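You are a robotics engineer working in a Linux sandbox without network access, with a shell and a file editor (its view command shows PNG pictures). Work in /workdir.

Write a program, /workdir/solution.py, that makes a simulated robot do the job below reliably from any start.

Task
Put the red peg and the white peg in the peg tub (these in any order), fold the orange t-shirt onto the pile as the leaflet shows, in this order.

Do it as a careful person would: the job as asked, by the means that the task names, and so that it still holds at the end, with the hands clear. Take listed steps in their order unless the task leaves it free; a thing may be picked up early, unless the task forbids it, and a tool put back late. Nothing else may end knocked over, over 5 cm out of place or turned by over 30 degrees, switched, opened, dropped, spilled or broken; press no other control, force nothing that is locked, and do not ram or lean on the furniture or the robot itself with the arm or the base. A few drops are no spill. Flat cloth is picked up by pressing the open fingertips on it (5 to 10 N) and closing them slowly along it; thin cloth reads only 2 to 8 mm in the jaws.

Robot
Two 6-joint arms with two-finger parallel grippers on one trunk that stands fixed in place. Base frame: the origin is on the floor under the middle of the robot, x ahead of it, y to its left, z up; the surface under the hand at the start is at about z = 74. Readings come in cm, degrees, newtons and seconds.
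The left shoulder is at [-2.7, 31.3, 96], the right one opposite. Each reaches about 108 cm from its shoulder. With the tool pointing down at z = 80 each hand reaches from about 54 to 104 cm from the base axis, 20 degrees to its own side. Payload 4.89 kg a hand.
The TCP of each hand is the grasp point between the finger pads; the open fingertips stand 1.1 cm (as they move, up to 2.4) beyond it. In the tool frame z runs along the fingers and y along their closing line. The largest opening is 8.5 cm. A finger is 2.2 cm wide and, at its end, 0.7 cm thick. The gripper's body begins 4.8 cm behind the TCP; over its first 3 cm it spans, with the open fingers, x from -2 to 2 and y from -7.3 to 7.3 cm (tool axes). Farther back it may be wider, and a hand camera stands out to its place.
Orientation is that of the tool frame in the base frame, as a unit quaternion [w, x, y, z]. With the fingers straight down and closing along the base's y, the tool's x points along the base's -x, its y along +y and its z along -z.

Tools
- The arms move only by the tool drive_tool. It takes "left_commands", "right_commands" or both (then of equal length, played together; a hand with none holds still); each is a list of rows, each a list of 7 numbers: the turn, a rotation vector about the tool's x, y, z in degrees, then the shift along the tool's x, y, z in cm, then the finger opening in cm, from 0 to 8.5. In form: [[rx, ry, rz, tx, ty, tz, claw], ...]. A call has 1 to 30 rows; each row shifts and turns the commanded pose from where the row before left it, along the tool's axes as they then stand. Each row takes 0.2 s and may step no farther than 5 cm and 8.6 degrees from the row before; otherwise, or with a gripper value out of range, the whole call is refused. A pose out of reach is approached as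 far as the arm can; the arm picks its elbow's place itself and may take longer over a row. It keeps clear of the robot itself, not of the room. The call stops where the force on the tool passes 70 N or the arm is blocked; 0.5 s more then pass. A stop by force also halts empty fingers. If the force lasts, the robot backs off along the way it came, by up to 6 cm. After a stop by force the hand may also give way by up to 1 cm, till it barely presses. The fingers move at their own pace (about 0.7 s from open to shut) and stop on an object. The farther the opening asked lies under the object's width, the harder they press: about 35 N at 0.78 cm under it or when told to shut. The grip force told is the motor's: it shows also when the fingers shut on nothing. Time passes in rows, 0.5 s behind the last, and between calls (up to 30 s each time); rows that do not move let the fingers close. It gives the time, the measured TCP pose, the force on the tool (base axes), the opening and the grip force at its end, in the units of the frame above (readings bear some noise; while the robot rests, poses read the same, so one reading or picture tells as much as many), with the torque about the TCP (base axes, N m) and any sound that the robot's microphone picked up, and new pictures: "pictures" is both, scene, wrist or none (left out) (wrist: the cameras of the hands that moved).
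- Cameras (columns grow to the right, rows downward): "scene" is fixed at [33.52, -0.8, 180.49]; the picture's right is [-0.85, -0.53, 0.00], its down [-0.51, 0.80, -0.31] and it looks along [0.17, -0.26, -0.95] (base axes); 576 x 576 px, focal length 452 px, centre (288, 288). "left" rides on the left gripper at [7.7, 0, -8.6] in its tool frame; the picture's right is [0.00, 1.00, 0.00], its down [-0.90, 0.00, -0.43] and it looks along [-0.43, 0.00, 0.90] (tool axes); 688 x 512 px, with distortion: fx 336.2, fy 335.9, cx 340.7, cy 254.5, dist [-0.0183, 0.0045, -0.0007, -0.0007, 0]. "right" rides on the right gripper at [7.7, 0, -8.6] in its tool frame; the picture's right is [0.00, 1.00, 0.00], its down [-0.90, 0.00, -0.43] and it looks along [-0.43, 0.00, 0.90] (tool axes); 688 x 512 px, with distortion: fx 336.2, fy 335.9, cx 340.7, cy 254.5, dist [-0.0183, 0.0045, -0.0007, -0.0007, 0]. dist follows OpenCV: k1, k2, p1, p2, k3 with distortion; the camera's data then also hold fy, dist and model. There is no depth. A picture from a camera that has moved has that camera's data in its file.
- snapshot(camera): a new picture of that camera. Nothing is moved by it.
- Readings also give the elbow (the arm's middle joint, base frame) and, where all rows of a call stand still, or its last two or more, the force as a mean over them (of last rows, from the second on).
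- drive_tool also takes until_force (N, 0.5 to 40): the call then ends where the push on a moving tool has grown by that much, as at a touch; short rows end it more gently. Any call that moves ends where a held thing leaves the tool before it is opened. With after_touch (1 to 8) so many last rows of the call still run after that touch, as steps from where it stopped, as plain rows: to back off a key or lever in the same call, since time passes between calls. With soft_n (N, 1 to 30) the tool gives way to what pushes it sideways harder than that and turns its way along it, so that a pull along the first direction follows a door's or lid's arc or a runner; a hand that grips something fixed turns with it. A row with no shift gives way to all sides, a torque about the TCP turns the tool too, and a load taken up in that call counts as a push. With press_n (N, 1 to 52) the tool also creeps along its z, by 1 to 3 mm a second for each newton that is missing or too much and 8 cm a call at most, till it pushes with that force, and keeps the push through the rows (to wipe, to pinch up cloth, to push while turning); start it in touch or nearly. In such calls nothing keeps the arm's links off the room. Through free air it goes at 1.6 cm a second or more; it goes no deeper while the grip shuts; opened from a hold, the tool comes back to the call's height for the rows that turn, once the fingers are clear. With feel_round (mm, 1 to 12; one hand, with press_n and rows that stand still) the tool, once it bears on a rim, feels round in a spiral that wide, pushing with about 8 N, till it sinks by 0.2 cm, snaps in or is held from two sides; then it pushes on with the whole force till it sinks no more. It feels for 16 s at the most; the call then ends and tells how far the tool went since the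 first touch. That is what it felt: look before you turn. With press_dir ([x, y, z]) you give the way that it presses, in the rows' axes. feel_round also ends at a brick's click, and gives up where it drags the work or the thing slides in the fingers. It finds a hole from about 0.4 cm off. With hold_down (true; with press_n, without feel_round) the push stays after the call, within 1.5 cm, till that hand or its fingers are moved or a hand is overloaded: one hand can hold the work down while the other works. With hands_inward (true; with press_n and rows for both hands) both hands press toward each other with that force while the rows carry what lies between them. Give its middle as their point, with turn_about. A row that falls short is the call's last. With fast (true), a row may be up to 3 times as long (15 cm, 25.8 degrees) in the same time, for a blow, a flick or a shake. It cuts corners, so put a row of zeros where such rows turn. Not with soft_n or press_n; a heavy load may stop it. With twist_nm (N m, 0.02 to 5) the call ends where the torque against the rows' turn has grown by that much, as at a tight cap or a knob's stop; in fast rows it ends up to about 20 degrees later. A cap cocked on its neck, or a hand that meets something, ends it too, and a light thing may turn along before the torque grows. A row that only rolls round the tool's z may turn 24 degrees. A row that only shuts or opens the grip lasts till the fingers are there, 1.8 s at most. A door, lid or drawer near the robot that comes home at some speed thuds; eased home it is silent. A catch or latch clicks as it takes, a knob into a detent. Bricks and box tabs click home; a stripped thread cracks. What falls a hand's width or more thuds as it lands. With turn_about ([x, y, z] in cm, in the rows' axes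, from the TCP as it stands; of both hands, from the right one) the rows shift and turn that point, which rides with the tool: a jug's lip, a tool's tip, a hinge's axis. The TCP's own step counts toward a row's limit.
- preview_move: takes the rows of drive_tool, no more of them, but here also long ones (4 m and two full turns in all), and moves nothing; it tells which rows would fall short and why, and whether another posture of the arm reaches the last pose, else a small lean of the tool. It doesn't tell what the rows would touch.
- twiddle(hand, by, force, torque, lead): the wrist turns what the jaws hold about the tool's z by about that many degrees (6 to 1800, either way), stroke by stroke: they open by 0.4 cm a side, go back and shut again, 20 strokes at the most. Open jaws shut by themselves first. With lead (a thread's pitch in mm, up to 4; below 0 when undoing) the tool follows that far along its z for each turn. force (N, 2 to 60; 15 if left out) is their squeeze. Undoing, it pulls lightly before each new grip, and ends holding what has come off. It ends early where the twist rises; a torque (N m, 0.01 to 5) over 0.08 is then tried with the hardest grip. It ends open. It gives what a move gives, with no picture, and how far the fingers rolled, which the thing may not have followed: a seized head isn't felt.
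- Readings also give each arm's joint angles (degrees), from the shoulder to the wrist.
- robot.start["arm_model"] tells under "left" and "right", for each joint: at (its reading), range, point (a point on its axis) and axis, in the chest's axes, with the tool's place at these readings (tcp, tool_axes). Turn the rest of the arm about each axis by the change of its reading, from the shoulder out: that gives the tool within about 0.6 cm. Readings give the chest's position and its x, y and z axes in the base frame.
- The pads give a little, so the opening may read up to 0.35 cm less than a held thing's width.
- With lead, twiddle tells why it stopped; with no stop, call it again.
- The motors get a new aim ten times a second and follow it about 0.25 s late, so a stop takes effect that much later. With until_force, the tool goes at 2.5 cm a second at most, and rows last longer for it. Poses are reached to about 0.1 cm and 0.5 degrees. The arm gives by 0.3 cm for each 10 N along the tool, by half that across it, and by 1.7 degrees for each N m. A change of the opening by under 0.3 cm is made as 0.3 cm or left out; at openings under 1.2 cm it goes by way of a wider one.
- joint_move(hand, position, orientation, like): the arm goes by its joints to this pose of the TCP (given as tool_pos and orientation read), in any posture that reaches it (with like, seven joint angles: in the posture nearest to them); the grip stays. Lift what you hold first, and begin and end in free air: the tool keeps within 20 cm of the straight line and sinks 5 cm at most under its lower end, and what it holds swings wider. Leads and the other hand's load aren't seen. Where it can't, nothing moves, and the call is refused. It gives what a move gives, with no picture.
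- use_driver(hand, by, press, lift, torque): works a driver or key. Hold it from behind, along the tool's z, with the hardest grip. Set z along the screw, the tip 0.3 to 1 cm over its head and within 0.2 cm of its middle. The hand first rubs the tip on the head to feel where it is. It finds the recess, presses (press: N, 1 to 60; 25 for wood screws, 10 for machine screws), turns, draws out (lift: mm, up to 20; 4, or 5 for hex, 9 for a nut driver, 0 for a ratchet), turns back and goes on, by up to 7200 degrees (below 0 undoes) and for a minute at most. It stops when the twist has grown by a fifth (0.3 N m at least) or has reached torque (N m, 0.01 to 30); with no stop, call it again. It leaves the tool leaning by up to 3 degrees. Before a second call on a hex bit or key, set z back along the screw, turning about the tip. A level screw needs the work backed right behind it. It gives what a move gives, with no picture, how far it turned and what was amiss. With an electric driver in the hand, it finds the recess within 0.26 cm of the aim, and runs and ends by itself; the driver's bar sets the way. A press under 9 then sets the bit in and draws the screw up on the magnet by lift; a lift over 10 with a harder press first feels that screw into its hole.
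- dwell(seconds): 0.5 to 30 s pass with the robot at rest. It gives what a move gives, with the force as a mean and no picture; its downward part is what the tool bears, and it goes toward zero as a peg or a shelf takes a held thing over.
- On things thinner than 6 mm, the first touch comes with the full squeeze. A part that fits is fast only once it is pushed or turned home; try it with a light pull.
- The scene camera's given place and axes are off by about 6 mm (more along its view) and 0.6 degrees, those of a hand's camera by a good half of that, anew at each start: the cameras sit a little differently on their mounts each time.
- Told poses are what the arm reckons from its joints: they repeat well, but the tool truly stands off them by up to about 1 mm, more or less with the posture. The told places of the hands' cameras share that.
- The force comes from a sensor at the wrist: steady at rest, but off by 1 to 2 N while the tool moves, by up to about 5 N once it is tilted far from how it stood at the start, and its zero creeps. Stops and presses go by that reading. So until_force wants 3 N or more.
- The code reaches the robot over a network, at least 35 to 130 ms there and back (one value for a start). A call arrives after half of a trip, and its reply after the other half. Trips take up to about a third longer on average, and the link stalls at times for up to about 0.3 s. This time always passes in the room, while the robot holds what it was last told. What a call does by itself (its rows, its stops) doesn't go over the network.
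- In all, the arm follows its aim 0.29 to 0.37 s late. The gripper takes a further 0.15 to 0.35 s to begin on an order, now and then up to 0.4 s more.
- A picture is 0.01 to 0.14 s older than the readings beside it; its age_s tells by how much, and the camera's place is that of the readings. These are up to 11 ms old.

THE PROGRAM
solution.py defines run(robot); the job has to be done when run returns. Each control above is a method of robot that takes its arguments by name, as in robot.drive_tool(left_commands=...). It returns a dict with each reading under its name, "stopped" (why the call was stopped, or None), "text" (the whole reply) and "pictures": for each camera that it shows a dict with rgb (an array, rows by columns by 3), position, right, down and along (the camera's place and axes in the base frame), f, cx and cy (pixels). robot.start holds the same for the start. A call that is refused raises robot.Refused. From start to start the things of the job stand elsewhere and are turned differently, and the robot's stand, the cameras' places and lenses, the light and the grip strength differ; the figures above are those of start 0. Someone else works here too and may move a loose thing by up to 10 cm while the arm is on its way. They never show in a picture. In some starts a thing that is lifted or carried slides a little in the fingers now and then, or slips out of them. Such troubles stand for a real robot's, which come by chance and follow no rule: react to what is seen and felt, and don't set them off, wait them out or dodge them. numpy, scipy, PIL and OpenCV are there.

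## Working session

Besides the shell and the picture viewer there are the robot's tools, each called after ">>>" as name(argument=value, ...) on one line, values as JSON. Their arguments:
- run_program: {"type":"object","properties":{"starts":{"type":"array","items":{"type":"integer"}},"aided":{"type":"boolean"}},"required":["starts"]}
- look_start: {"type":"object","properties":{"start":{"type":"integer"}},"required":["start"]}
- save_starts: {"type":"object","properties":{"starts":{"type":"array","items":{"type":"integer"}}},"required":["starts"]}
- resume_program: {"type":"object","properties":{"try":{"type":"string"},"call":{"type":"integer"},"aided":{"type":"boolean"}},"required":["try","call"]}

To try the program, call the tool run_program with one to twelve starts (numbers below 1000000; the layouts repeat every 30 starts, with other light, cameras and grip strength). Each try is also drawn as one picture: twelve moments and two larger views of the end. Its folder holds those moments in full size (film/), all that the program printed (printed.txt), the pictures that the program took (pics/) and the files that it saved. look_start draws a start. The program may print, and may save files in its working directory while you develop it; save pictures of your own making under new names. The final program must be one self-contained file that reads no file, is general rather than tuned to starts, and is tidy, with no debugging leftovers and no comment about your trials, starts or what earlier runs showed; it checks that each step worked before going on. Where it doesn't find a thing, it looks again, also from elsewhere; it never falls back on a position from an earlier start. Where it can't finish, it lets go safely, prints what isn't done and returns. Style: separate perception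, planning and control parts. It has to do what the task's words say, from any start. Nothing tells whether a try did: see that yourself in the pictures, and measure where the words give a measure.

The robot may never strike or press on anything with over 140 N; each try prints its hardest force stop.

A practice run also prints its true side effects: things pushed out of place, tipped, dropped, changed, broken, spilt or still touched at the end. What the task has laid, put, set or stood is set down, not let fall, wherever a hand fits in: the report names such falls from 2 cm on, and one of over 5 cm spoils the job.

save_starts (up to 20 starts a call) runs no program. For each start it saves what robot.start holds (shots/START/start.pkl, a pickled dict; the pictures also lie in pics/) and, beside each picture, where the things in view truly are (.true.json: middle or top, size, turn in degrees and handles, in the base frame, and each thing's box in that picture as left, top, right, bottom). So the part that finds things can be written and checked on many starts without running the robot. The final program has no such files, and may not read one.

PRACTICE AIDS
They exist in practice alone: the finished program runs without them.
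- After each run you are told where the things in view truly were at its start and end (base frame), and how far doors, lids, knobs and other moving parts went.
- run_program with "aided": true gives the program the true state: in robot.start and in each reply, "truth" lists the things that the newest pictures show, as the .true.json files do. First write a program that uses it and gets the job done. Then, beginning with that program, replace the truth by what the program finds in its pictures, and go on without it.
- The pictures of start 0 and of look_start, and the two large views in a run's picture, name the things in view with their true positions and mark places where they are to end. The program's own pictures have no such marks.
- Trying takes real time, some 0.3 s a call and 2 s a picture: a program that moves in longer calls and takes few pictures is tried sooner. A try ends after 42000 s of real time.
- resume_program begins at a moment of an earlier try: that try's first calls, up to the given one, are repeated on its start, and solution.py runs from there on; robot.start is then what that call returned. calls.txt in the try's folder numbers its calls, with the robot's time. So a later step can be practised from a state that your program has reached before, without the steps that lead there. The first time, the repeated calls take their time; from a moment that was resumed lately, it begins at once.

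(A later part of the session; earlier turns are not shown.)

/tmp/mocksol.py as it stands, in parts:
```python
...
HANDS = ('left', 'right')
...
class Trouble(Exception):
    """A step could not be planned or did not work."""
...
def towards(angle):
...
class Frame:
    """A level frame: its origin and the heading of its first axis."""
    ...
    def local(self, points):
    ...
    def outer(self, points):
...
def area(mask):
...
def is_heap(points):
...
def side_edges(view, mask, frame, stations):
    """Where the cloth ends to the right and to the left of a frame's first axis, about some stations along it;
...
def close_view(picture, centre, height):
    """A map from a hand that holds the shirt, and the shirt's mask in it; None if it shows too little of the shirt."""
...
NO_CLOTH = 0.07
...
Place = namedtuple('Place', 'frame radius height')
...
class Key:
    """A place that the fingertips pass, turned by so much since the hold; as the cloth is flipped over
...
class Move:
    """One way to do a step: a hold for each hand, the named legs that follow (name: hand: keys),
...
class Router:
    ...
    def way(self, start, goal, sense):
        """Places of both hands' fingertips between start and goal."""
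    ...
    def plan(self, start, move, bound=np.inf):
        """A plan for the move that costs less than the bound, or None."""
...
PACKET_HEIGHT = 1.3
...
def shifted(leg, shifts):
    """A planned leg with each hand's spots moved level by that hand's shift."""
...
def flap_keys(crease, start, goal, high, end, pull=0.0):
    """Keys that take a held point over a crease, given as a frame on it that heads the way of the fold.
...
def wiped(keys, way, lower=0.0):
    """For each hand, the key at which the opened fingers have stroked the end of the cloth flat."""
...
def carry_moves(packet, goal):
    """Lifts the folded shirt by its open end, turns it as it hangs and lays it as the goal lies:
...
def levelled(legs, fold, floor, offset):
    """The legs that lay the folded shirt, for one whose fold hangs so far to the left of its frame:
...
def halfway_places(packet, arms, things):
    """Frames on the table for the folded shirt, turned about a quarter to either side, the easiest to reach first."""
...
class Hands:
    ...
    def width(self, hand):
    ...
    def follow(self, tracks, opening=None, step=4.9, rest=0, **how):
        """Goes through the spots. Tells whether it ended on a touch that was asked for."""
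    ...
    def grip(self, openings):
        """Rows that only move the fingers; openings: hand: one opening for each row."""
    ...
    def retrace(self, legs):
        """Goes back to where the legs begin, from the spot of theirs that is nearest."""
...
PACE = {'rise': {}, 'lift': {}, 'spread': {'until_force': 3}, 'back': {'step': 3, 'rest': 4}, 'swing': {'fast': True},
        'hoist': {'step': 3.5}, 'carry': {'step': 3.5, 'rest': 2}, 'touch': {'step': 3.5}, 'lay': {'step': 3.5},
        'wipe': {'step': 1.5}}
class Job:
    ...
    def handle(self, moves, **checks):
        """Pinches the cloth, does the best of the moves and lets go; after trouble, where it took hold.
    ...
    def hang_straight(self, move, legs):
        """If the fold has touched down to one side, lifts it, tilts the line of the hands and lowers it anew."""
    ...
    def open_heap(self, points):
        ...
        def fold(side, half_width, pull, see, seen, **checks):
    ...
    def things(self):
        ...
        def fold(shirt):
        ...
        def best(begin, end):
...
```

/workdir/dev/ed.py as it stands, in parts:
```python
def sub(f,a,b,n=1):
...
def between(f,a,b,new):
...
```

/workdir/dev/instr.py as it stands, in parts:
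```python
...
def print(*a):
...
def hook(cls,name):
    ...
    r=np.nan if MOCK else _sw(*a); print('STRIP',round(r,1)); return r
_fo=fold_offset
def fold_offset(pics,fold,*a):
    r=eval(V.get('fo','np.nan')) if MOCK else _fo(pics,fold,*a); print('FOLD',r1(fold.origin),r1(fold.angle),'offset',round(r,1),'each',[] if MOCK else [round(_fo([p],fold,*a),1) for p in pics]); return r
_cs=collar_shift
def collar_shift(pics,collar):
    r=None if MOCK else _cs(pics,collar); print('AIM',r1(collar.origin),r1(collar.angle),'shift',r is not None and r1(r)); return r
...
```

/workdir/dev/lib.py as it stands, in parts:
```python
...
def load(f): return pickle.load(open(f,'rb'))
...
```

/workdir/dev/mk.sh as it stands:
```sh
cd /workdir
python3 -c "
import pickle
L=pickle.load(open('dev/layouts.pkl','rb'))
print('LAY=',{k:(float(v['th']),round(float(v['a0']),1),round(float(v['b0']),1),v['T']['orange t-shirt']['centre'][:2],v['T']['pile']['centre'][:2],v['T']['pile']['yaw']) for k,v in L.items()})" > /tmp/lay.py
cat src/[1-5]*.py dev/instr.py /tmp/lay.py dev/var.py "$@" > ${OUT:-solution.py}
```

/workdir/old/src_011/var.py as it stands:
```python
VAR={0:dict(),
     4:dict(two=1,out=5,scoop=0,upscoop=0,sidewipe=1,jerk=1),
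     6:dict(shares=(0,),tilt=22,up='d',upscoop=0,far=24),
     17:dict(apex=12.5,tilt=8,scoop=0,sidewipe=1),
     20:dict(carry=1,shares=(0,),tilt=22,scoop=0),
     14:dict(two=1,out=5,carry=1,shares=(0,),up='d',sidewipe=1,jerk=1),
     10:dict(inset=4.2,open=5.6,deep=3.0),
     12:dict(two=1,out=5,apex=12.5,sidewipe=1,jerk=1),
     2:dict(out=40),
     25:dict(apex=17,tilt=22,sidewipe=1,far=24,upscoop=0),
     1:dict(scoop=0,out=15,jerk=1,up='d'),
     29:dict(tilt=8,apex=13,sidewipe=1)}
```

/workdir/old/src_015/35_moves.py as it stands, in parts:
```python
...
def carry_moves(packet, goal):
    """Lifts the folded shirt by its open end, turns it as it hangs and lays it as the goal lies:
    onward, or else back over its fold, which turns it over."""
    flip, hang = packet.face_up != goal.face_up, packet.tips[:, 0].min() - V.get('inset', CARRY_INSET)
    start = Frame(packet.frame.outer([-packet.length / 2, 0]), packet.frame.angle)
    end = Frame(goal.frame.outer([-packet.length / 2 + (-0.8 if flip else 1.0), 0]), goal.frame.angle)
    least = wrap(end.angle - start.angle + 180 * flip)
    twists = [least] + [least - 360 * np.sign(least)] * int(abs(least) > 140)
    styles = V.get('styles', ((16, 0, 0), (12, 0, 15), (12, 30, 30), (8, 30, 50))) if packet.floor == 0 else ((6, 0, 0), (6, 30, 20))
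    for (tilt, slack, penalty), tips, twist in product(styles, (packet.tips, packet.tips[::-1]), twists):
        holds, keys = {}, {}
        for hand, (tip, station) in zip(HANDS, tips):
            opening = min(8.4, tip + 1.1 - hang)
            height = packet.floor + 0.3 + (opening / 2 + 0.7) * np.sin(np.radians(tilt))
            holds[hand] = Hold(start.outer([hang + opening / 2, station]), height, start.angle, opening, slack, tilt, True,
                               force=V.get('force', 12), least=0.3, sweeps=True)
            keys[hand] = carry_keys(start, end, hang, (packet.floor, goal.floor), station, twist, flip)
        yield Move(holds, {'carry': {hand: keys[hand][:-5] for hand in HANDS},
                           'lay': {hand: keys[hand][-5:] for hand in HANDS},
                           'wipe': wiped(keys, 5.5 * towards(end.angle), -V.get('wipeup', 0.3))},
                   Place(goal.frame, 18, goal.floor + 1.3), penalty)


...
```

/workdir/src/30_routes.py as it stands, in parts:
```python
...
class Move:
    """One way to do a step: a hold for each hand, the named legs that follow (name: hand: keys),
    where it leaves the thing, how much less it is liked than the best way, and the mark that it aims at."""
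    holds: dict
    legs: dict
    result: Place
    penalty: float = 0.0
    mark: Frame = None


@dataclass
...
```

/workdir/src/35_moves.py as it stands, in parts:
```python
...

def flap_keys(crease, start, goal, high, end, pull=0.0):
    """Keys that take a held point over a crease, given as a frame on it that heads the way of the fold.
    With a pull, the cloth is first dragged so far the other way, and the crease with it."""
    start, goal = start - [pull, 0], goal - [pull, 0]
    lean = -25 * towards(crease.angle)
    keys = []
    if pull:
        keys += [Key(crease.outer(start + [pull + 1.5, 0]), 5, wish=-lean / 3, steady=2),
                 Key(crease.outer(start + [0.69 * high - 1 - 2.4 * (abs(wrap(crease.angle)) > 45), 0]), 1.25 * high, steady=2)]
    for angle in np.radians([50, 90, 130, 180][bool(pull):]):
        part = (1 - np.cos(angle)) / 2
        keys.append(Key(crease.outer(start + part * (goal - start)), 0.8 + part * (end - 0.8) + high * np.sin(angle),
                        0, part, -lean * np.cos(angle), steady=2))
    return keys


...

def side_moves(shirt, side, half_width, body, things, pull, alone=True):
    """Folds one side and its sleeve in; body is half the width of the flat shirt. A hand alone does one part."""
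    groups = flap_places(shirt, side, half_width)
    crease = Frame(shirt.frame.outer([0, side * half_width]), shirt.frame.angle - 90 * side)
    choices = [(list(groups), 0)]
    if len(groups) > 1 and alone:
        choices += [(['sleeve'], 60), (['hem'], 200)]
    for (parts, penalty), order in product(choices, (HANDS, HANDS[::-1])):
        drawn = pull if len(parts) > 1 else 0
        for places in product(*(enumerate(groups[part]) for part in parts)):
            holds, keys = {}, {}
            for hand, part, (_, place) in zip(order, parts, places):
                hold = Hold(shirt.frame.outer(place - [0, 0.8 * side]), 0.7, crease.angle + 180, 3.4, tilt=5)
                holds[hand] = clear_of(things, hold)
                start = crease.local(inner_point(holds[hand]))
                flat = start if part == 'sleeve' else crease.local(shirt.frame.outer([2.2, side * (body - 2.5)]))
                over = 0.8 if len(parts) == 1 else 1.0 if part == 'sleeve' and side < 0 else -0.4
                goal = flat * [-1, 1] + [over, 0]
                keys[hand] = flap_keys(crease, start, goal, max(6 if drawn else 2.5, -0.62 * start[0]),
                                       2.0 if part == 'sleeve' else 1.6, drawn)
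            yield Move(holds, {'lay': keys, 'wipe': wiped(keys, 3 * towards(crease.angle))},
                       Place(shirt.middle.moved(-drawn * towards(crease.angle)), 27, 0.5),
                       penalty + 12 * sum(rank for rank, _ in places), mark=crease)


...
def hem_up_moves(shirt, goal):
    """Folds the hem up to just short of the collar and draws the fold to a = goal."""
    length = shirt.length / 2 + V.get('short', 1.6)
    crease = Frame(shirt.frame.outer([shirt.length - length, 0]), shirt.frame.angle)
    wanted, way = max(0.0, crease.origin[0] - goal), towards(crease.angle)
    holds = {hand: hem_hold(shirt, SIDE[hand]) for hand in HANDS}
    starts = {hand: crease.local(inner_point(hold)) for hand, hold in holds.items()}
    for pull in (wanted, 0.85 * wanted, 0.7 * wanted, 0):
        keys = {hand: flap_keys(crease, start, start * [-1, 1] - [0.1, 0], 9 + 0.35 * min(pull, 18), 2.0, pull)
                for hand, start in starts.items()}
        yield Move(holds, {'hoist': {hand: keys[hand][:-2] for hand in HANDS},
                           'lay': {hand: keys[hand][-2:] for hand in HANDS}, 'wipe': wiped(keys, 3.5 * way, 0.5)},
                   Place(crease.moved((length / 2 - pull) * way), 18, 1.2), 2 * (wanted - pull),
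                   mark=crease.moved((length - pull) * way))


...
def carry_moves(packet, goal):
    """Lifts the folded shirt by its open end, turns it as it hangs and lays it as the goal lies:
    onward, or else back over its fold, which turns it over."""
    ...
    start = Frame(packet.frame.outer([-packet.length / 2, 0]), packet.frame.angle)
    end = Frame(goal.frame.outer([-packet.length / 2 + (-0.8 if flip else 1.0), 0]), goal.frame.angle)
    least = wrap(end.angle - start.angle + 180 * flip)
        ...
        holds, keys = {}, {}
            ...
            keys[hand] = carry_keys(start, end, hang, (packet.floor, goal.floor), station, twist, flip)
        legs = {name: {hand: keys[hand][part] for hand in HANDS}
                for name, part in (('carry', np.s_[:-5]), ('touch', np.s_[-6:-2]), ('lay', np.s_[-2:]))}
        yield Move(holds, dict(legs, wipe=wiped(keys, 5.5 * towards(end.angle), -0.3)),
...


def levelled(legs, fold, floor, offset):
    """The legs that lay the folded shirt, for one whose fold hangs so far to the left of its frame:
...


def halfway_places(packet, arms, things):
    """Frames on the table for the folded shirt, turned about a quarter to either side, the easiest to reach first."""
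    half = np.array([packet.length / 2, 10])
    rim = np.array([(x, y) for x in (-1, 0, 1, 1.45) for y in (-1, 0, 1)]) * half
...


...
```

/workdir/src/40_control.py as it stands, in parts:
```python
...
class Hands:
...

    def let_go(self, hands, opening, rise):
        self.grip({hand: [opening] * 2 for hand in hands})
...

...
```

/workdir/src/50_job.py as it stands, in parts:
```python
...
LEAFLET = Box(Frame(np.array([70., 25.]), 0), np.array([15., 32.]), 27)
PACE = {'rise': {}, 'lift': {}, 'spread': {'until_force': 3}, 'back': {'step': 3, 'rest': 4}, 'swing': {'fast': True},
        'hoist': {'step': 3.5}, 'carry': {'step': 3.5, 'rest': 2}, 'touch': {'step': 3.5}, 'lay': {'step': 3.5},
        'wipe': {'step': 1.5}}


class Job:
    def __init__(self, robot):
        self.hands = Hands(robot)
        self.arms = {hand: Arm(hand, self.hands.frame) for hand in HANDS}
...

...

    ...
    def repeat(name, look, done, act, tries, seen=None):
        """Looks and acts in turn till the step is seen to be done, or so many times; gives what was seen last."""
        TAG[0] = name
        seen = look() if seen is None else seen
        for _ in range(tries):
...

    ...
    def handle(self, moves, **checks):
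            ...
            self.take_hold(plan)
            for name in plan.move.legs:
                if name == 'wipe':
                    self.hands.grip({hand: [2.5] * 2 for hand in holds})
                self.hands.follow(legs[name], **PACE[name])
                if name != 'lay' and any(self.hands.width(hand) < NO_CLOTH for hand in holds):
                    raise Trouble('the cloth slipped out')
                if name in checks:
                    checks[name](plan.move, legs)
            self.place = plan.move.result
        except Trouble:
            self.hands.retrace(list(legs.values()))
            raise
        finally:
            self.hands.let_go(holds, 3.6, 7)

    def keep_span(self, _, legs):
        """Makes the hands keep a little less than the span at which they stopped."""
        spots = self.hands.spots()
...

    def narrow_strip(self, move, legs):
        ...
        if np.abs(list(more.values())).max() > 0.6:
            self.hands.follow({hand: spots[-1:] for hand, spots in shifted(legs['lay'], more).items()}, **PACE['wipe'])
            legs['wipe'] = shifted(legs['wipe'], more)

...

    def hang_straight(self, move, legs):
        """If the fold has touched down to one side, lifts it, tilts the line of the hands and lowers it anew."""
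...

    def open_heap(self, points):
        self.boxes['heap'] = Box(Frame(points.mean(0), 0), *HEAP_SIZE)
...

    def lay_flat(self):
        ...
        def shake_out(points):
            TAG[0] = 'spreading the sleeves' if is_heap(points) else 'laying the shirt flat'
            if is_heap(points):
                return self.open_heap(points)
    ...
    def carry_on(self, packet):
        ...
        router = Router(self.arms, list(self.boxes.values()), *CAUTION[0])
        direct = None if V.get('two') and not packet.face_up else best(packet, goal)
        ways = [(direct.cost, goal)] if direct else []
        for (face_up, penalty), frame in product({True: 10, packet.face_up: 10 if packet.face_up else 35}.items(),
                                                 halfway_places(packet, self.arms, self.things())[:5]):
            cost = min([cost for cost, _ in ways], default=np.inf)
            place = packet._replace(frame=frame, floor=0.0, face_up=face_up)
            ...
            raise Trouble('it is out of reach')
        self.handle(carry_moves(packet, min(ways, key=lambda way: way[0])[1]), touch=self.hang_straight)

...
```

View /tmp/s.png

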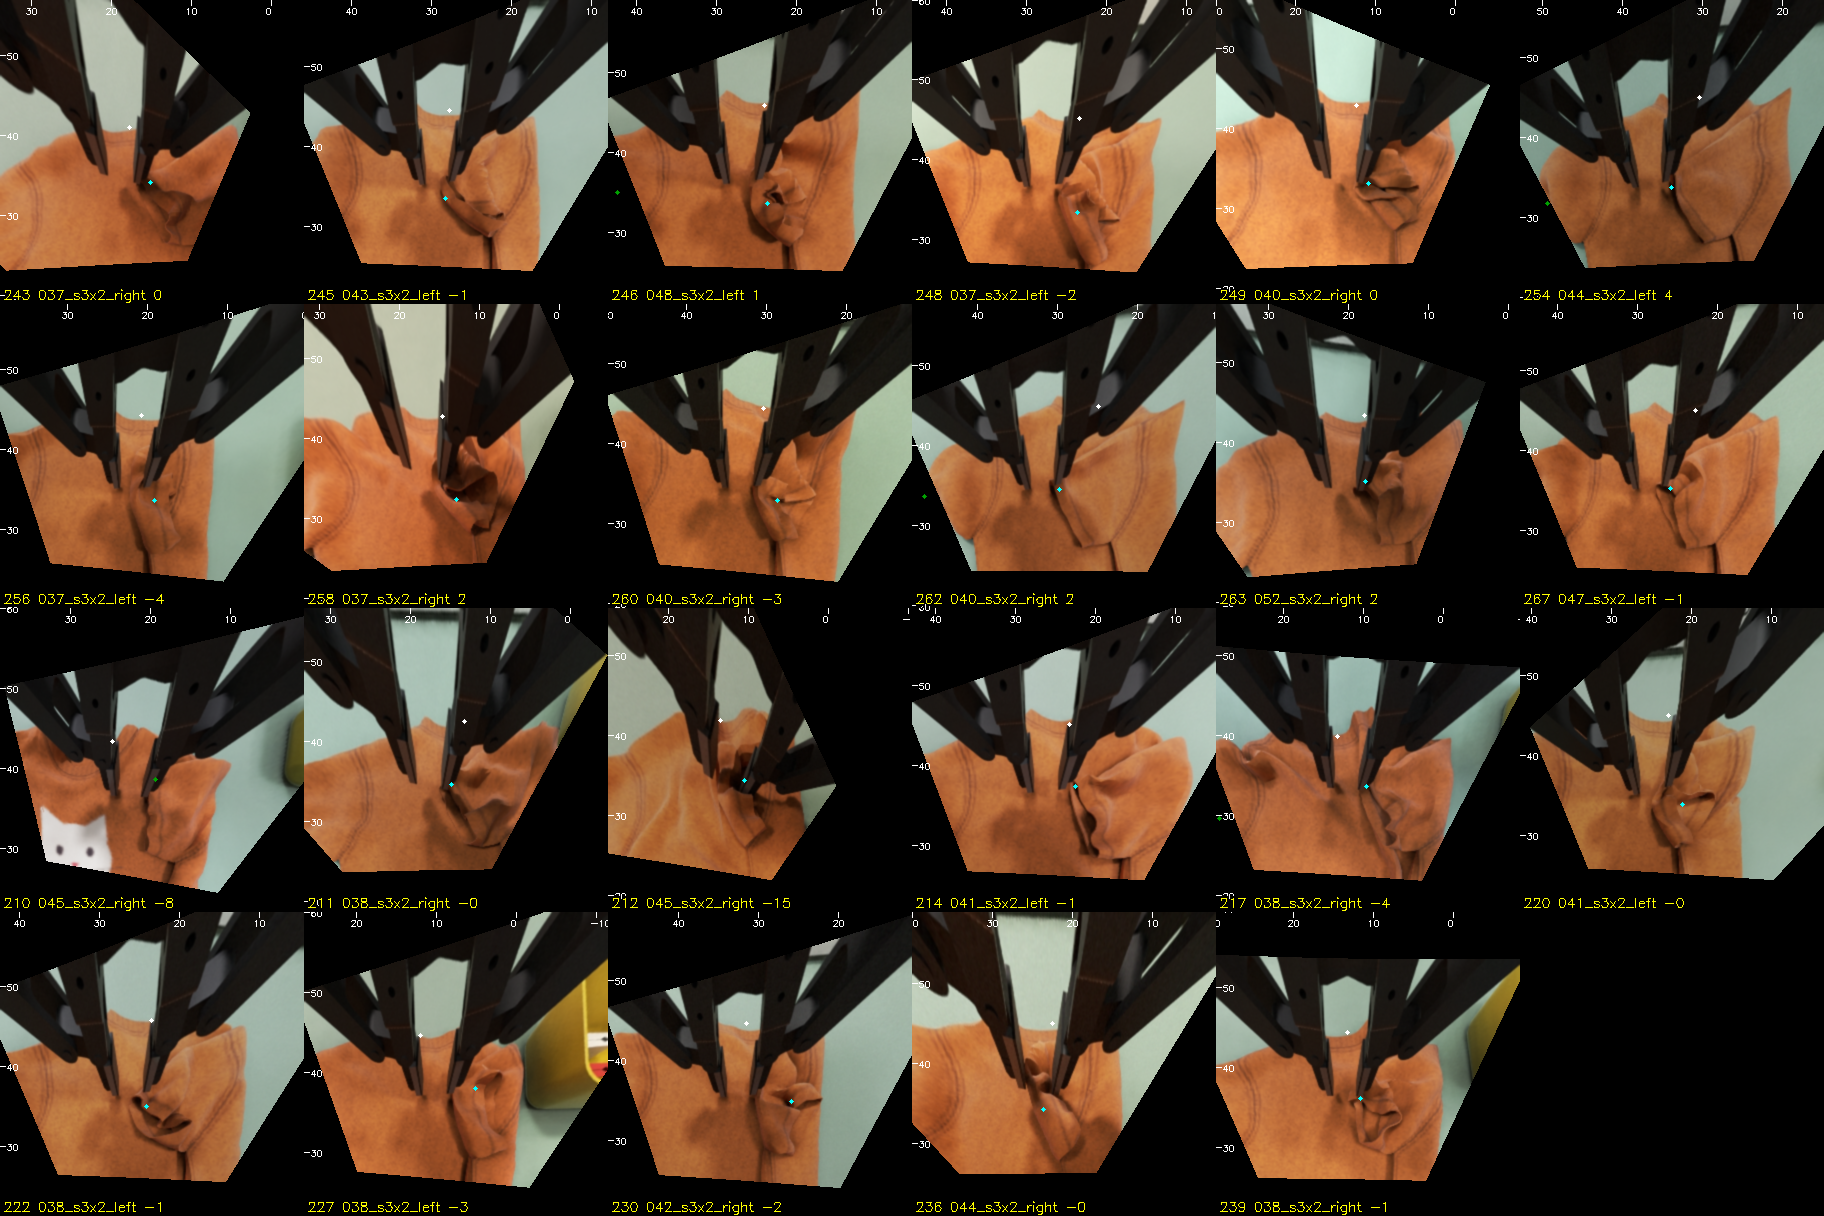

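```bash
cd /workdir; cat > /tmp/t6.py <<'E'
from lib import *
D=pickle.load(open('/tmp/fold.pkl','rb'))
true={(245,0):(-3.8,13),(248,0):(.9,-4),(249,4.2):(-1.2,3.4),(254,0):(-.5,4),(256,4.2):(.3,-1),(258,4.2):(1.75,-4.3),(260,0):(1.85,-8),(262,0):(-.7,3),(267,0):(-.9,5.6),(248,4.2):(-.36,.8)}
for s,fs,o,a,floor in D:
    F=Frame(o,a); out=[]
    for f in fs:
        p=load(f); cam=F.local(p['position'][:2]); r=close_view(p,o,floor+1.5)
        if r is None: out.append('none'); continue
        view,mask=r; local=F.local(view.grid)
        pale=view.seen&(view.saturation<.3)&(view.brightness>.3)
        mask&=(np.abs(local-[1,0])<[8,17]).all(-1)
        if area(mask)<15: out.append('few'); continue
        near=np.percentile(local[mask,0],3)
        e=side_edges(view,mask,F,near+np.arange(1.5,4.1,.4))
        own=e[int(cam[1]>0)]-np.sign(cam[1])*9.3
        out.append(f'cam {cam[0]:5.1f} {cam[1]:5.1f} h{p["position"][2]-floor:5.1f} near {near:5.1f} e {e[0]:5.1f} {e[1]:5.1f} own {own:5.1f}')
    print(s,floor,' | '.join(out),true.get((s,floor)))
E
dev/py /tmp/t6.py; for s in 243 245 246 248 249 254 256 258 260 262 263 267; do echo $s $(grep 'plan s4' runs/016_start$s/log.txt | tail -1 | cut -c1-150) $(grep AIM runs/016_start$s/log.txt|tail -1); done
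```

```text
243 4.2 cam   6.6 -14.1 h 20.8 near  -1.5 e -11.2   2.1 own  -1.9 | cam  12.3   2.5 h 22.8 near  -0.8 e -11.4   9.9 own   0.6 None
243 4.2 cam   6.1 -14.1 h 20.4 near  -2.1 e -10.8   3.4 own  -1.5 | cam  12.8   2.6 h 23.2 near  -1.4 e -10.5   9.7 own   0.4 None
243 4.2 cam   5.7 -14.0 h 19.8 near  -2.7 e -10.3  -4.3 own  -1.0 | cam  13.1   2.6 h 23.6 near  -1.4 e  -9.5  10.1 own   0.8 None
245 0.0 cam   6.7 -13.8 h 20.8 near   0.6 e -11.2   nan own  -1.9 | cam  10.7  14.1 h 20.6 near  -2.0 e  -4.4   8.2 own  -1.1 (-3.8, 13)
248 0.0 cam   9.8 -13.5 h 22.0 near  -0.8 e  -8.6  -2.4 own   0.7 | cam  13.6  15.0 h 20.5 near  -0.8 e   4.0  10.0 own   0.7 (0.9, -4)
248 4.2 cam  10.7  14.0 h 20.6 near  -2.3 e   nan  10.5 own   1.2 | cam  10.2 -15.4 h 19.7 near  -1.7 e  -9.0   9.6 own   0.3 (-0.36, 0.8)
248 4.2 cam  10.5  14.0 h 20.3 near  -2.3 e   nan  10.0 own   0.7 | cam  10.3 -15.4 h 20.1 near  -1.8 e  -9.5   9.8 own  -0.2 (-0.36, 0.8)
249 4.2 cam   8.3 -16.0 h 20.2 near  -0.4 e -10.8   nan own  -1.5 | cam  13.8   1.9 h 23.1 near  -0.6 e -10.6  10.8 own   1.5 (-1.2, 3.4)
254 0.0 cam   9.5 -13.6 h 21.6 near  -0.6 e  -9.4  -3.2 own  -0.1 | cam  13.1  15.2 h 20.2 near  -0.8 e   0.4   9.8 own   0.5 (-0.5, 4)
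256 4.2 cam  14.1  -0.4 h 21.5 near  -0.4 e  -9.0   nan own   0.3 | cam   5.1  15.3 h 19.5 near  -0.3 e   1.4   8.2 own  -1.1 (0.3, -1)
258 4.2 cam   7.7 -17.4 h 18.1 near  -0.6 e  -9.4  15.3 own  -0.1 | cam  13.0   0.0 h 21.8 near  -1.0 e  -7.5  13.8 own   4.5 (1.75, -4.3)
260 0.0 cam  13.4 -15.1 h 20.4 near  -1.1 e  -9.2  -3.6 own   0.1 | cam   9.8  13.7 h 21.9 near  -1.2 e   nan   9.0 own  -0.3 (1.85, -8)
260 4.2 cam   8.5  19.1 h 10.6 near  -2.1 e -16.9   nan own   nan | cam  13.0 -13.2 h 20.7 near  -1.8 e  -8.7   nan own   0.6 None
260 4.2 cam   9.1  19.1 h 11.1 near  -1.6 e -16.9   nan own   nan | cam  12.4 -13.3 h 20.1 near  -2.0 e  -7.2  -1.5 own   2.1 None
262 0.0 cam   7.8 -15.2 h 20.2 near  -0.8 e  -9.0   nan own   0.3 | cam  11.6  16.0 h 19.3 near  -0.6 e   3.0  10.0 own   0.7 (-0.7, 3)
263 4.2 cam   8.7 -17.4 h 18.6 near  -0.4 e  -9.8   nan own  -0.5 | cam  13.0   0.0 h 22.1 near  -0.4 e   nan  12.1 own   2.8 None
267 0.0 cam   8.3 -15.7 h 20.2 near  -0.8 e -10.4   nan own  -1.1 | cam  12.9  12.3 h 21.9 near  -1.4 e   2.6   8.8 own  -0.5 (-0.9, 5.6)
243 plan s4 2.5 cost 5.4 pen 0.0 {'l': [0.7, 21.9, 178.1], 'r': [0.5, 5.2, 178.1]} to [6.0, 12.6, -1.9] 1.1s AIM [17.4, 12.2] -1.9 shift [1.0, -0.3]
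245 plan s4 2.5 cost 5.2 pen 0.0 {'l': [3.9, 33.4, 180.5], 'r': [3.7, 19.0, 180.5]} to [12.2, 26.5, 0.5] 1.7s AIM [23.9, 26.6] 0.5 shift [0.8, -0.3]
246 plan s4 2.5 cost 5.2 pen 0.0 {'l': [3.1, 30.1, 181.7], 'r': [4.3, 15.9, 181.7]} to [15.2, 23.9, 1.7] 1.0s AIM [26.8, 24.2] 1.7 shift [2.3, -0.8]
248 plan s4 2.5 cost 5.3 pen 0.0 {'l': [3.1, 31.6, 178.7], 'r': [3.1, 18.0, 178.7]} to [14.1, 24.5, -1.3] 1.0s AIM [25.9, 24.3] -1.3 shift [0.1, 0.1]
249 plan s4 2.5 cost 5.6 pen 0.0 {'l': [3.3, 20.4, 176.8], 'r': [2.1, 3.7, 176.8]} to [9.0, 11.4, -3.2] 1.2s AIM [20.5, 10.7] -3.2 shift [1.1, -0.3]
254 plan s4 2.5 cost 4.8 pen 0.0 {'l': [1.8, 32.9, 188.0], 'r': [3.8, 18.6, 188.0]} to [11.4, 27.1, 8.0] 0.8s AIM [23.0, 28.8] 8.0 shift [1.1, 0.1]
256 plan s4 2.5 cost 11.7 pen 0.0 {'l': [4.6, 29.4, 178.4], 'r': [4.0, 15.6, 178.4]} to [14.7, 22.3, -1.6] 2.7s AIM [26.0, 22.0] -1.6 shift [1.7, 1.6]
258 plan s4 2.5 cost 5.8 pen 0.0 {'l': [0.6, 20.5, 180.3], 'r': [1.4, 4.7, 180.3]} to [6.0, 12.4, 0.3] 1.1s AIM [17.6, 12.5] 0.3 shift [2.3, 0.5]
260 plan s4 2.5 cost 29.0 pen 0.0 {'l': [3.8, 37.8, 179.5], 'r': [2.8, 24.0, 179.5]} to [15.1, 31.0, -0.5] 3.9s AIM [26.8, 30.9] -0.5 shift [1.0, -0.5]
262 plan s4 2.5 cost 5.3 pen 0.0 {'l': [3.4, 31.5, 182.1], 'r': [4.0, 17.7, 182.1]} to [15.1, 25.1, 2.1] 1.5s AIM [26.7, 25.6] 2.1 shift [0.7, -0.4]
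263 plan s4 2.5 cost 5.6 pen 0.0 {'l': [0.3, 15.2, 196.1], 'r': [4.4, 1.8, 196.1]} to [14.3, 12.3, 16.1] 1.0s AIM [25.4, 15.5] 16.1 shift [1.4, -0.5]
267 plan s4 2.5 cost 5.0 pen 0.0 {'l': [3.4, 30.3, 180.1], 'r': [3.6, 15.5, 180.1]} to [12.4, 23.1, 0.1] 0.9s AIM [24.1, 23.1] 0.1 shift [1.3, -0.1]
```

```bash
cd /workdir; cat dev/ed.py; cat dev/mock.py | head -120; cat dev/mockall.sh
```

```text
def sub(f,a,b,n=1):
    s=open(f).read(); assert s.count(a)>=1,(f,a); open(f,'w').write(s.replace(a,b) if n==0 else s.replace(a,b,n))
def between(f,a,b,new):
    s=open(f).read(); i=s.index(a); j=s.index(b,i) if b else len(s); open(f,'w').write(s[:i]+new+s[j:])
G,P,R,M,C,J=['/workdir/src/'+x for x in ('10_geometry.py','20_perception.py','30_routes.py','35_moves.py','40_control.py','50_job.py')]
I='/workdir/dev/instr.py'
cd /workdir; OUT=/tmp/mocksol.py bash dev/mk.sh
printf '%s\n' "$@" | OMP_NUM_THREADS=1 xargs -P2 -n1 python3 -W ignore dev/mock2.py 2>&1 | cut -c1-260cat: dev/mock.py: No such file or directory
```

```bash
cd /workdir; cat dev/mock2.py; cat > /tmp/e1.py <<'E'
from ed import *
# no mid-lay correction
between(P,'def fold_offset(','def collar_shift(','')
between(M,'def levelled(','def halfway_places(','')
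between(J,'    def hang_straight(','    def open_heap(','')
sub(J,"self.handle(carry_moves(packet, min(ways, key=lambda way: way[0])[1]), touch=self.hang_straight)","self.handle(carry_moves(packet, min(ways, key=lambda way: way[0])[1]))")
between(I,'_fo=fold_offset','_cs=collar_shift','')
between(M,"        legs = {name: {hand: keys[hand][part] for hand in HANDS}\n","\n\ndef halfway_places",
"""        yield Move(holds, {'carry': {hand: keys[hand][:-5] for hand in HANDS},
                           'lay': {hand: keys[hand][-5:] for hand in HANDS},
                           'wipe': wiped(keys, 6.5 * towards(end.angle), -0.3)},
                   Place(goal.frame, 18, goal.floor + PACKET_HEIGHT), penalty, release=4.6)
""")
sub(M,"(-0.8 if flip else 1.0)","(-0.4 if flip else 1.0)")
sub(R,'''    where it leaves the thing, how much less it is liked than the best way, and the mark that it aims at."""''',
'''    where it leaves the thing, how much less it is liked than the best way, the mark that it aims at,
    and how wide the fingers stand as they wipe."""''')
sub(R,"    mark: Frame = None\n","    mark: Frame = None\n    release: float = 2.5\n")
between(J,"PACE = {","\n\nclass Job","""PACE = {'rise': {}, 'lift': {}, 'spread': {'until_force': 3}, 'back': {'step': 3, 'rest': 4}, 'swing': {'fast': True},
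        'hoist': {'step': 3.5}, 'carry': {'step': 3.5, 'rest': 2}, 'lay': {'step': 3.5}}
""")
between(J,"            for name in plan.move.legs:\n","    def keep_span","""            for name in plan.move.legs:
                if name == 'wipe':
                    self.hands.wipe(legs[name], plan.move.release)
                    break
                self.hands.follow(legs[name], **PACE[name])
                if name != 'lay' and any(self.hands.width(hand) < NO_CLOTH for hand in holds):
                    raise Trouble('the cloth slipped out')
                if name in checks:
                    checks[name](plan.move, legs)
            self.place = plan.move.result
        except Trouble:
            self.hands.retrace(list(legs.values()))
            raise
        finally:
            self.hands.let_go(holds, max(3.6, plan.move.release), 7)

""")
sub(J,"shifted(legs['lay'], more).items()}, **PACE['wipe'])","shifted(legs['lay'], more).items()}, step=1.5)")
sub(C,"    def let_go(self",'''    def wipe(self, tracks, opening):
        """Frees the cloth, and opens the fingers on while they stroke it."""
        self.grip({hand: [2.5] * 2 for hand in tracks})
        self.follow(tracks, opening=dict.fromkeys(tracks, opening), step=1.5)

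    def let_go(self''')
# side folds
between(M,"def flap_keys(","    for angle in np.radians",'''def flap_keys(crease, start, goal, high, end, pull=0.0, stretch=0.0):
    """Keys that take a held point over a crease, given as a frame on it that heads the way of the fold.
    With a pull, the cloth is first dragged so far the other way, and the crease with it; the flap stretches by so much."""
    start, goal = start - [pull, 0], goal - [pull, 0]
    lean = -25 * towards(crease.angle)
    keys = []
    if pull:
        keys += [Key(crease.outer(start + [pull + 1.5, 0]), 5, wish=-lean / 3, steady=2),
                 Key(crease.outer(start + [0.69 * high - 1 - stretch, 0]), 1.25 * high, steady=2)]
''')
between(M,"                over = 0.8 if len(parts)","            yield Move(holds, {'lay': keys, 'wipe': wiped(keys, 3 *",
"""                goal = flat * [-1, 1] + overshoot(part, side, len(parts) == 1, drawn > 0)
                keys[hand] = flap_keys(crease, start, goal, max(6 if drawn else 2.5, -0.62 * start[0]),
                                       2.0 if part == 'sleeve' else 1.6, drawn, 3.7 if part == 'sleeve' else 1.8)
""")
sub(M,"def side_moves(",'''def overshoot(part, side, alone, drawn):
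    """How far past its mirror image a held point is taken, across the crease and along it. A flap that has dragged
    the shirt has stretched; a sleeve that goes alone heads for the collar, so that the side seam takes the hem along."""
    if alone:
        return np.array([-0.2, 2.5 * side * (part == 'sleeve')])
    return np.array([(1.0 if part == 'sleeve' and side < 0 else -0.4) + 1.3 * drawn, 0])


def side_moves(''')
# hem
sub(M,"V.get('short', 1.6)","1.9")
sub(M,"""        keys = {hand: flap_keys(crease, start, start * [-1, 1] - [0.1, 0], 9 + 0.35 * min(pull, 18), 2.0, pull)
""","""        sag = 0.35 * max(0.0, pull - crease.origin[0])
        keys = {hand: flap_keys(crease, start, start * [-1, 1] + [sag - 0.1, 0], 9 + 0.35 * min(pull, 18), 2.0, pull)
""")
sub(M,'''and draws the fold to a = goal."""''','''and draws the fold to a = goal.
    A fold that sags over the table's edge takes up some more of the length."""''')
# tidy
sub(J,"        TAG[0] = name\n","")
sub(J,"            TAG[0] = 'spreading the sleeves' if is_heap(points) else 'laying the shirt flat'\n","")
sub(J,"direct = None if V.get('two') and not packet.face_up else best(packet, goal)","direct = best(packet, goal)")
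between(J,"        for (face_up, penalty), frame in product(","            cost = min(","""        for face_up, frame in product((True,) if packet.face_up else (True, False),
                                      halfway_places(packet, self.arms, self.things())[:5]):
            penalty = 10 if face_up else 35
""")
open(I,'a').write('''
_repeat=Job.repeat
def repeat(name,*a,**k):
    TAG[0]=name; return _repeat(name,*a,**k)
Job.repeat=staticmethod(repeat)
@hook(Job,'open_heap')
def _(old,s,p):
    TAG[0]='spreading the sleeves'
    try: return old(s,p)
    finally: pass
_hm=hem_moves
def hem_moves(*a):
    TAG[0]='laying the shirt flat'; return _hm(*a)
''')
E
dev/py /tmp/e1.py; grep -n "V\.get\|TAG" src/*.py; cat dev/var.py
```

```text
"kinematic mock with drawn pictures"
import sys,pickle,json,numpy as np,os,cv2,time
sys.path.insert(0,'/workdir/dev')
from scipy.spatial.transform import Rotation as Rot
from ortho import project
import arm
LL=pickle.load(open('/workdir/dev/layouts.pkl','rb'))
HALF=[(0,15.75),(24.7,15.75),(24.3,19.7),(32.3,23.3),(38.2,13),(42,4.3),(40.7,0)]
STRIP=[(0,9.4),(39.5,9.4),(42,4.3),(40.7,0)]
def sym(h,g=None): return np.array(h+[(a,-b) for a,b in (g or h)[::-1]],float)
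class Mock:
    class Refused(Exception): pass
    def __init__(s,i,M):
        s.start=pickle.load(open(f'/workdir/shots/{i}/start.pkl','rb')); s.l=l=LL[i%30]; T=l['T']; s.M=M; s.i=i; s.st=dict(s.start); Frame=M['Frame']
        s.F=Frame(l['u']*l['a0']+l['v']*l['b0'],l['th']); fr=lambda o,d=0:Frame(np.array(o['centre'][:2]),o['yaw']+d)
        s.pile=fr(T['pile'],90); s.tub=fr(T['peg tub']) if 'peg tub' in T else Frame(s.F.outer([42,-4]),l['th']-95)
        s.pegs={c:[fr(T[c+' peg']) if c+' peg' in T else Frame(s.pile.outer([d,0]),s.pile.angle+80),5.5] for c,d in (('red',-3),('white',4))}
        A,B=[np.array(c[:2]) for c in T['orange t-shirt']['own_corners'][2:]]; d=(A-B)/20.5; n=np.array([-d[1],d[0]])
        s.shirt=np.array([A+2*d+n,A+2*d-n,(A+B)/2-9*n,B-2*d-n,B-2*d+n,(A+B)/2+9*n]); s.z=.8; s.sides=[HALF,HALF]
    def preview_move(s,**k): return dict(text='every row is in reach')
    def planned(s,p,job): s.job=job
    def done(s,p,H):
        M=s.M; tag=M['SHORT'].get(M['TAG'][0],M['TAG'][0]); R=p.move.result.frame; R=M['Frame'](R.outer([-{'s1':10*('spread' in p.legs),'s2':20,'s3':21,'s3t':21,'s4':11.2,'s5':11.2,'s6':11.2}.get(tag,0),0]),R.angle); out=lambda q:H.frame.outer(R.outer(q)); s.z=.5
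        if tag=='peg':
            h,=p.move.holds; c=min(s.pegs,key=lambda c:np.linalg.norm(s.pegs[c][0].origin-H.frame.outer(p.move.holds[h].point)))
            s.pegs[c]=[M['Frame'](out([0,0]),s.tub.angle),1.7]; s.z=.8
        elif tag=='s1':
            if 'spread' in p.legs: s.shirt=out(sym([(1.5,15.5),(0,14.5),(1,0)][::-1]+[(11,16),(16,22),(18,20),(17,0)]))
            else: s.shirt=s.shirt-s.shirt.mean(0)+out([0,0])
        elif tag=='s2': s.shirt=out(sym(HALF))
        elif tag=='s3':
            P=[R.local(k.point) for k in p.move.holds.values()]; side=int(s.sides[1] is not HALF and not getattr(s,'part',0)==-1)
            k=0 if side else 1
            if len(P)==1 and not getattr(s,'part',0):
                s.sides[k]=[(0,9.4),(10,9.4),(22,15),(24.3,17.7),(32.3,21.3),(38.2,13),(42,4.3),(40.7,0)] if P[0][0]<8 else [(0,5),(1.5,15.2),(6,15),(24,9.6),(39.5,9.4),(42,4.3),(40.7,0)]; s.part=-1 if k else 1
            else: s.sides[k]=STRIP if len(P)==2 else [(0,9.4),(16,11.4),(30,9.4),(39.5,9.4),(42,4.3),(40.7,0)]; s.part=0
            s.shirt=out(sym(*s.sides))
        elif tag=='s3t': s.sides=[x if x is HALF else STRIP for x in s.sides]; s.shirt=out(sym(*s.sides))
        elif tag=='s4': s.shirt=out(sym([(0,9.6),(20,9.6),(22.5,4.3),(21.2,0)])); s.z=1.3
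        elif tag in('s5','s6'):
            d=np.array(eval(os.environ.get('OFF','0,0')))*(tag=='s5'); s.shirt=out(d+sym([(0,9.6),(20,9.6),(22.5,4.3),(21.2,0)])); s.z=p.move.result.height
            if s.z>4 or M['V'].get('early',True): s.cat=out(d+sym([(0,3),(9,4)]))
    def drive_tool(s,**k):
        s.st=dict(s.st); n=0; M=s.M; tr={}
        for h in ('left','right'):
            q=s.st[h+'_orientation']; p=np.array(s.st[h+'_tool_pos']);R=Rot.from_quat([*q[1:],q[0]]).as_matrix(); m=3 if k.get('fast') else 1
            rows=k.get(h+'_commands') or [[0]*6+[s.st[h+'_width']]]*len(k.get('left_commands') or k['right_commands']); n=len(rows); assert 1<=n<=30; tr[h]=[]
            for r in rows:
                assert np.linalg.norm(r[:3])<=8.6*m and np.linalg.norm(r[3:6])<=5*m and 0<=r[6]<=8.5,r
                p=p+R@r[3:6];R=R@Rot.from_rotvec(r[:3],degrees=True).as_matrix(); tr[h].append((p,R))
            q=Rot.from_matrix(R).as_quat(); s.st[h+'_tool_pos']=p.round(2).tolist(); s.st[h+'_orientation']=[q[3],*q[:3]]; s.st[h+'_width']=1.8 if r[6]==.8 else max(.4,r[6])
        for a,b in zip(tr['left'],tr['right']):
            A,B=arm.chain('left',*a),arm.chain('right',*b); g=arm.gap(A,B) if np.linalg.norm(a[0]-b[0])<45 else (99,)
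            if g[0]<.8 or max(A['D'],B['D'])>81.2 or min(A['D'],B['D'])<19 or max(abs(A['roll']),abs(B['roll']))>172: print('  layout',s.i,M['TAG'][0],'t',round(s.st['time'],1),'gap',np.round(g,1),[(round(c['D'],1),round(c['roll'])) for c in (A,B)]); break
        s.st['time']+=n*.2+.6; s.st['stopped']=None; s.st['text']=''
        return s.st
    def snapshot(s,camera):
        p=dict(s.start['pictures'][camera]); M=s.M
        if camera!='scene':
            q=s.st[camera+'_orientation']; R=Rot.from_quat([*q[1:],q[0]]).as_matrix()
            p.update(position=np.array(s.st[camera+'_tool_pos'])+R@[7.7,0,-8.6],right=R[:,1],down=R@[-.9026,0,-.4306],along=R@[-.4306,0,.9026])
        im=np.full_like(p['rgb'],(170,170,170)); q={k:v for k,v in p.items() if k!='dist'}
        def draw(poly,z,col):
            P=np.column_stack([poly,[74+z]*len(poly)]); P=np.concatenate([np.linspace(a,b,30) for a,b in zip(P,np.roll(P,-1,0))])
            P=P[(P-p['position'])@np.array(p['along'])>3]
            if len(P): cv2.fillPoly(im,[np.int32(project(q,P)*8)],col,cv2.LINE_AA,3)
        box=lambda a,b:np.array([[a,b],[a,-b],[-a,-b],[-a,b]])
        draw(s.F.outer(box(42,65)+[42,20]),0,(160,190,160)); draw(s.pile.outer(box(10.65,8.9)),4.2,(50,90,170)); draw(s.tub.outer(box(7,5.5)),5,(220,190,40))
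        draw(s.shirt,s.z,(220,120,50))
        if hasattr(s,'cat'): draw(s.cat,s.z,(230,225,220))
        for c,(f,z) in s.pegs.items(): draw(f.outer(M['PEG_OUTLINE']),z,(200,40,40) if c=='red' else (240,240,235))
        p['rgb']=im
        if os.environ.get('PICS'): cv2.imwrite(f"m{M['NPIC'][0]+1:03d}.png",im[...,::-1])
        return dict(s.st,pictures={camera:p})
for i in sys.argv[1:]:
    os.makedirs(f'/tmp/mock/{i}',exist_ok=True); os.chdir(f'/tmp/mock/{i}'); t=time.time()
    M={'__name__':'__main__'}; exec(compile(open('/tmp/mocksol.py').read(),'/tmp/mocksol.py','exec'),M); M['V'].update(eval(os.environ.get('V','{}')))
    m=Mock(int(i),M); M['MOCK'].append(m); M['run'](m); log=open('log.txt').read().splitlines()
    plans=' '.join(w[1]+':'+(w[4]+('/'+w[6] if float(w[6]) else '') if w[3]=='cost' else 'NONE')+(f'({w[-1]})' if float(w[-1][:-1])>8 else '') for w in (l.split() for l in log if l.startswith('   plan')))
    print(i,'t',round(m.st['time']),'cpu',round(time.time()-t),plans,*['\n     '+l for l in log if not l.startswith((' ','AIM','MEAS','PILE','PEG','LAYOUT','END'))],*(['\n'+l for l in log[-8:]] if any('Traceback' in l for l in log) else []),flush=True)
VAR={}
```

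```bash
cd /workdir; time bash dev/mockall.sh 3 8 9 7 0 11
```

```text
8 t 246 cpu 88 peg:0.4 peg:0.5 s1:0.6 s2:12.6 s2:4.2 s3:5.1 s3:4.4 s4:4.9 s5:59.2(45.6s) s5:17.0 s5:23.0 s5:28.6 s5:12.2 s5:24.1 s5:26.8 s5:16.4 s5:14.0 s5:14.0 s5:16.4 s5:16.4 
     NECK [4.4, 25.5] -0.2 turn -0.3 
     NECK [4.4, 25.7] -1.0 turn -0.1 
     STRIP nan 
     STRIP nan
3 t 236 cpu 116 peg:0.1 peg:0.2 s1:30.4 s2:103.3/5 s2:NONE s3:12.0 s3:91.3/72 s3:1.9 s4:7.1 s5:53.3(11.8s) s5:NONE(9.4s) s5:162.3/30(11.7s) s5:106.1/30(20.8s) s5:129.3(14.7s) s5:110.0/30(12.7s) s5:53.3(11.1s) 
     NECK [2.0, 28.3] -0.1 turn -0.2 
     NECK [2.0, 14.7] -0.2 turn -0.2 
     STRIP nan 
     STRIP nan
7 t 215 cpu 45 peg:0.1 peg:0.2 s1:13.4 s2:76.5/5 s2:NONE s3:6.8 s3:67.2/36(8.2s) s4:6.2 s5:42.6 s5:42.6(8.5s) 
     NECK [2.2, 24.8] -0.4 turn -0.2 
     NECK [2.2, 11.2] -0.7 turn -0.2 
     STRIP nan 
     STRIP nan
9 t 241 cpu 127 peg:0.1 peg:7.4 s1:21.1 s2:82.6/5 s2:NONE s3:8.9 s3:78.7/60 s3:1.9 s4:6.4 s5:50.4(11.9s) s5:109.9(25.5s) s5:126.7(16.3s) s5:91.4/50(10.2s) s5:147.3/30(12.1s) s5:72.0/15(10.0s) s5:50.4(11.4s) 
     NECK [2.7, 24.7] -0.3 turn -0.3 
     NECK [2.6, 11.0] -0.6 turn -0.2 
     STRIP nan 
     STRIP nan
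0 t 244 cpu 117 peg:0.5 peg:2.1 s1:2.6 s2:6.5 s2:3.6 s3:3.9 s3:3.6 s4:9.7 s5:NONE(65.6s) s5:32.2 s5:11.9 s5:23.9 s5:27.8 s5:18.9 s5:28.6 s5:33.0 s5:12.0 s5:26.9 s5:18.4 s5:11.9 s5:32.2 s5:32.2 
     NECK [4.4, 28.5] -0.3 turn -0.3 
     NECK [4.4, 28.5] -0.6 turn -0.1 
     STRIP nan 
     STRIP nan
11 t 240 cpu 126 peg:0.1 peg:7.6 s1:10.9 s2:84.1/5 s2:NONE s3:9.1 s3:77.4/60 s3:1.9 s4:6.4 s5:51.1(10.1s) s5:109.5(23.1s) s5:NONE(11.6s) s5:149.7/30(12.9s) s5:136.2(17.0s) s5:88.1(10.3s) s5:51.1(12.4s) 
     NECK [2.6, 25.6] -0.3 turn -0.2 
     NECK [2.6, 12.0] -0.7 turn -0.2 
     STRIP nan 
     STRIP nan
real	5m41.776s
user	10m11.299s
sys	0m2.189s
```

```bash
cd /workdir; bash dev/mk.sh; mkdir -p old/src_017; cp src/*.py old/src_017/; python3 -c "import ast;ast.parse(open('solution.py').read())"
```

```text
(no output)
```

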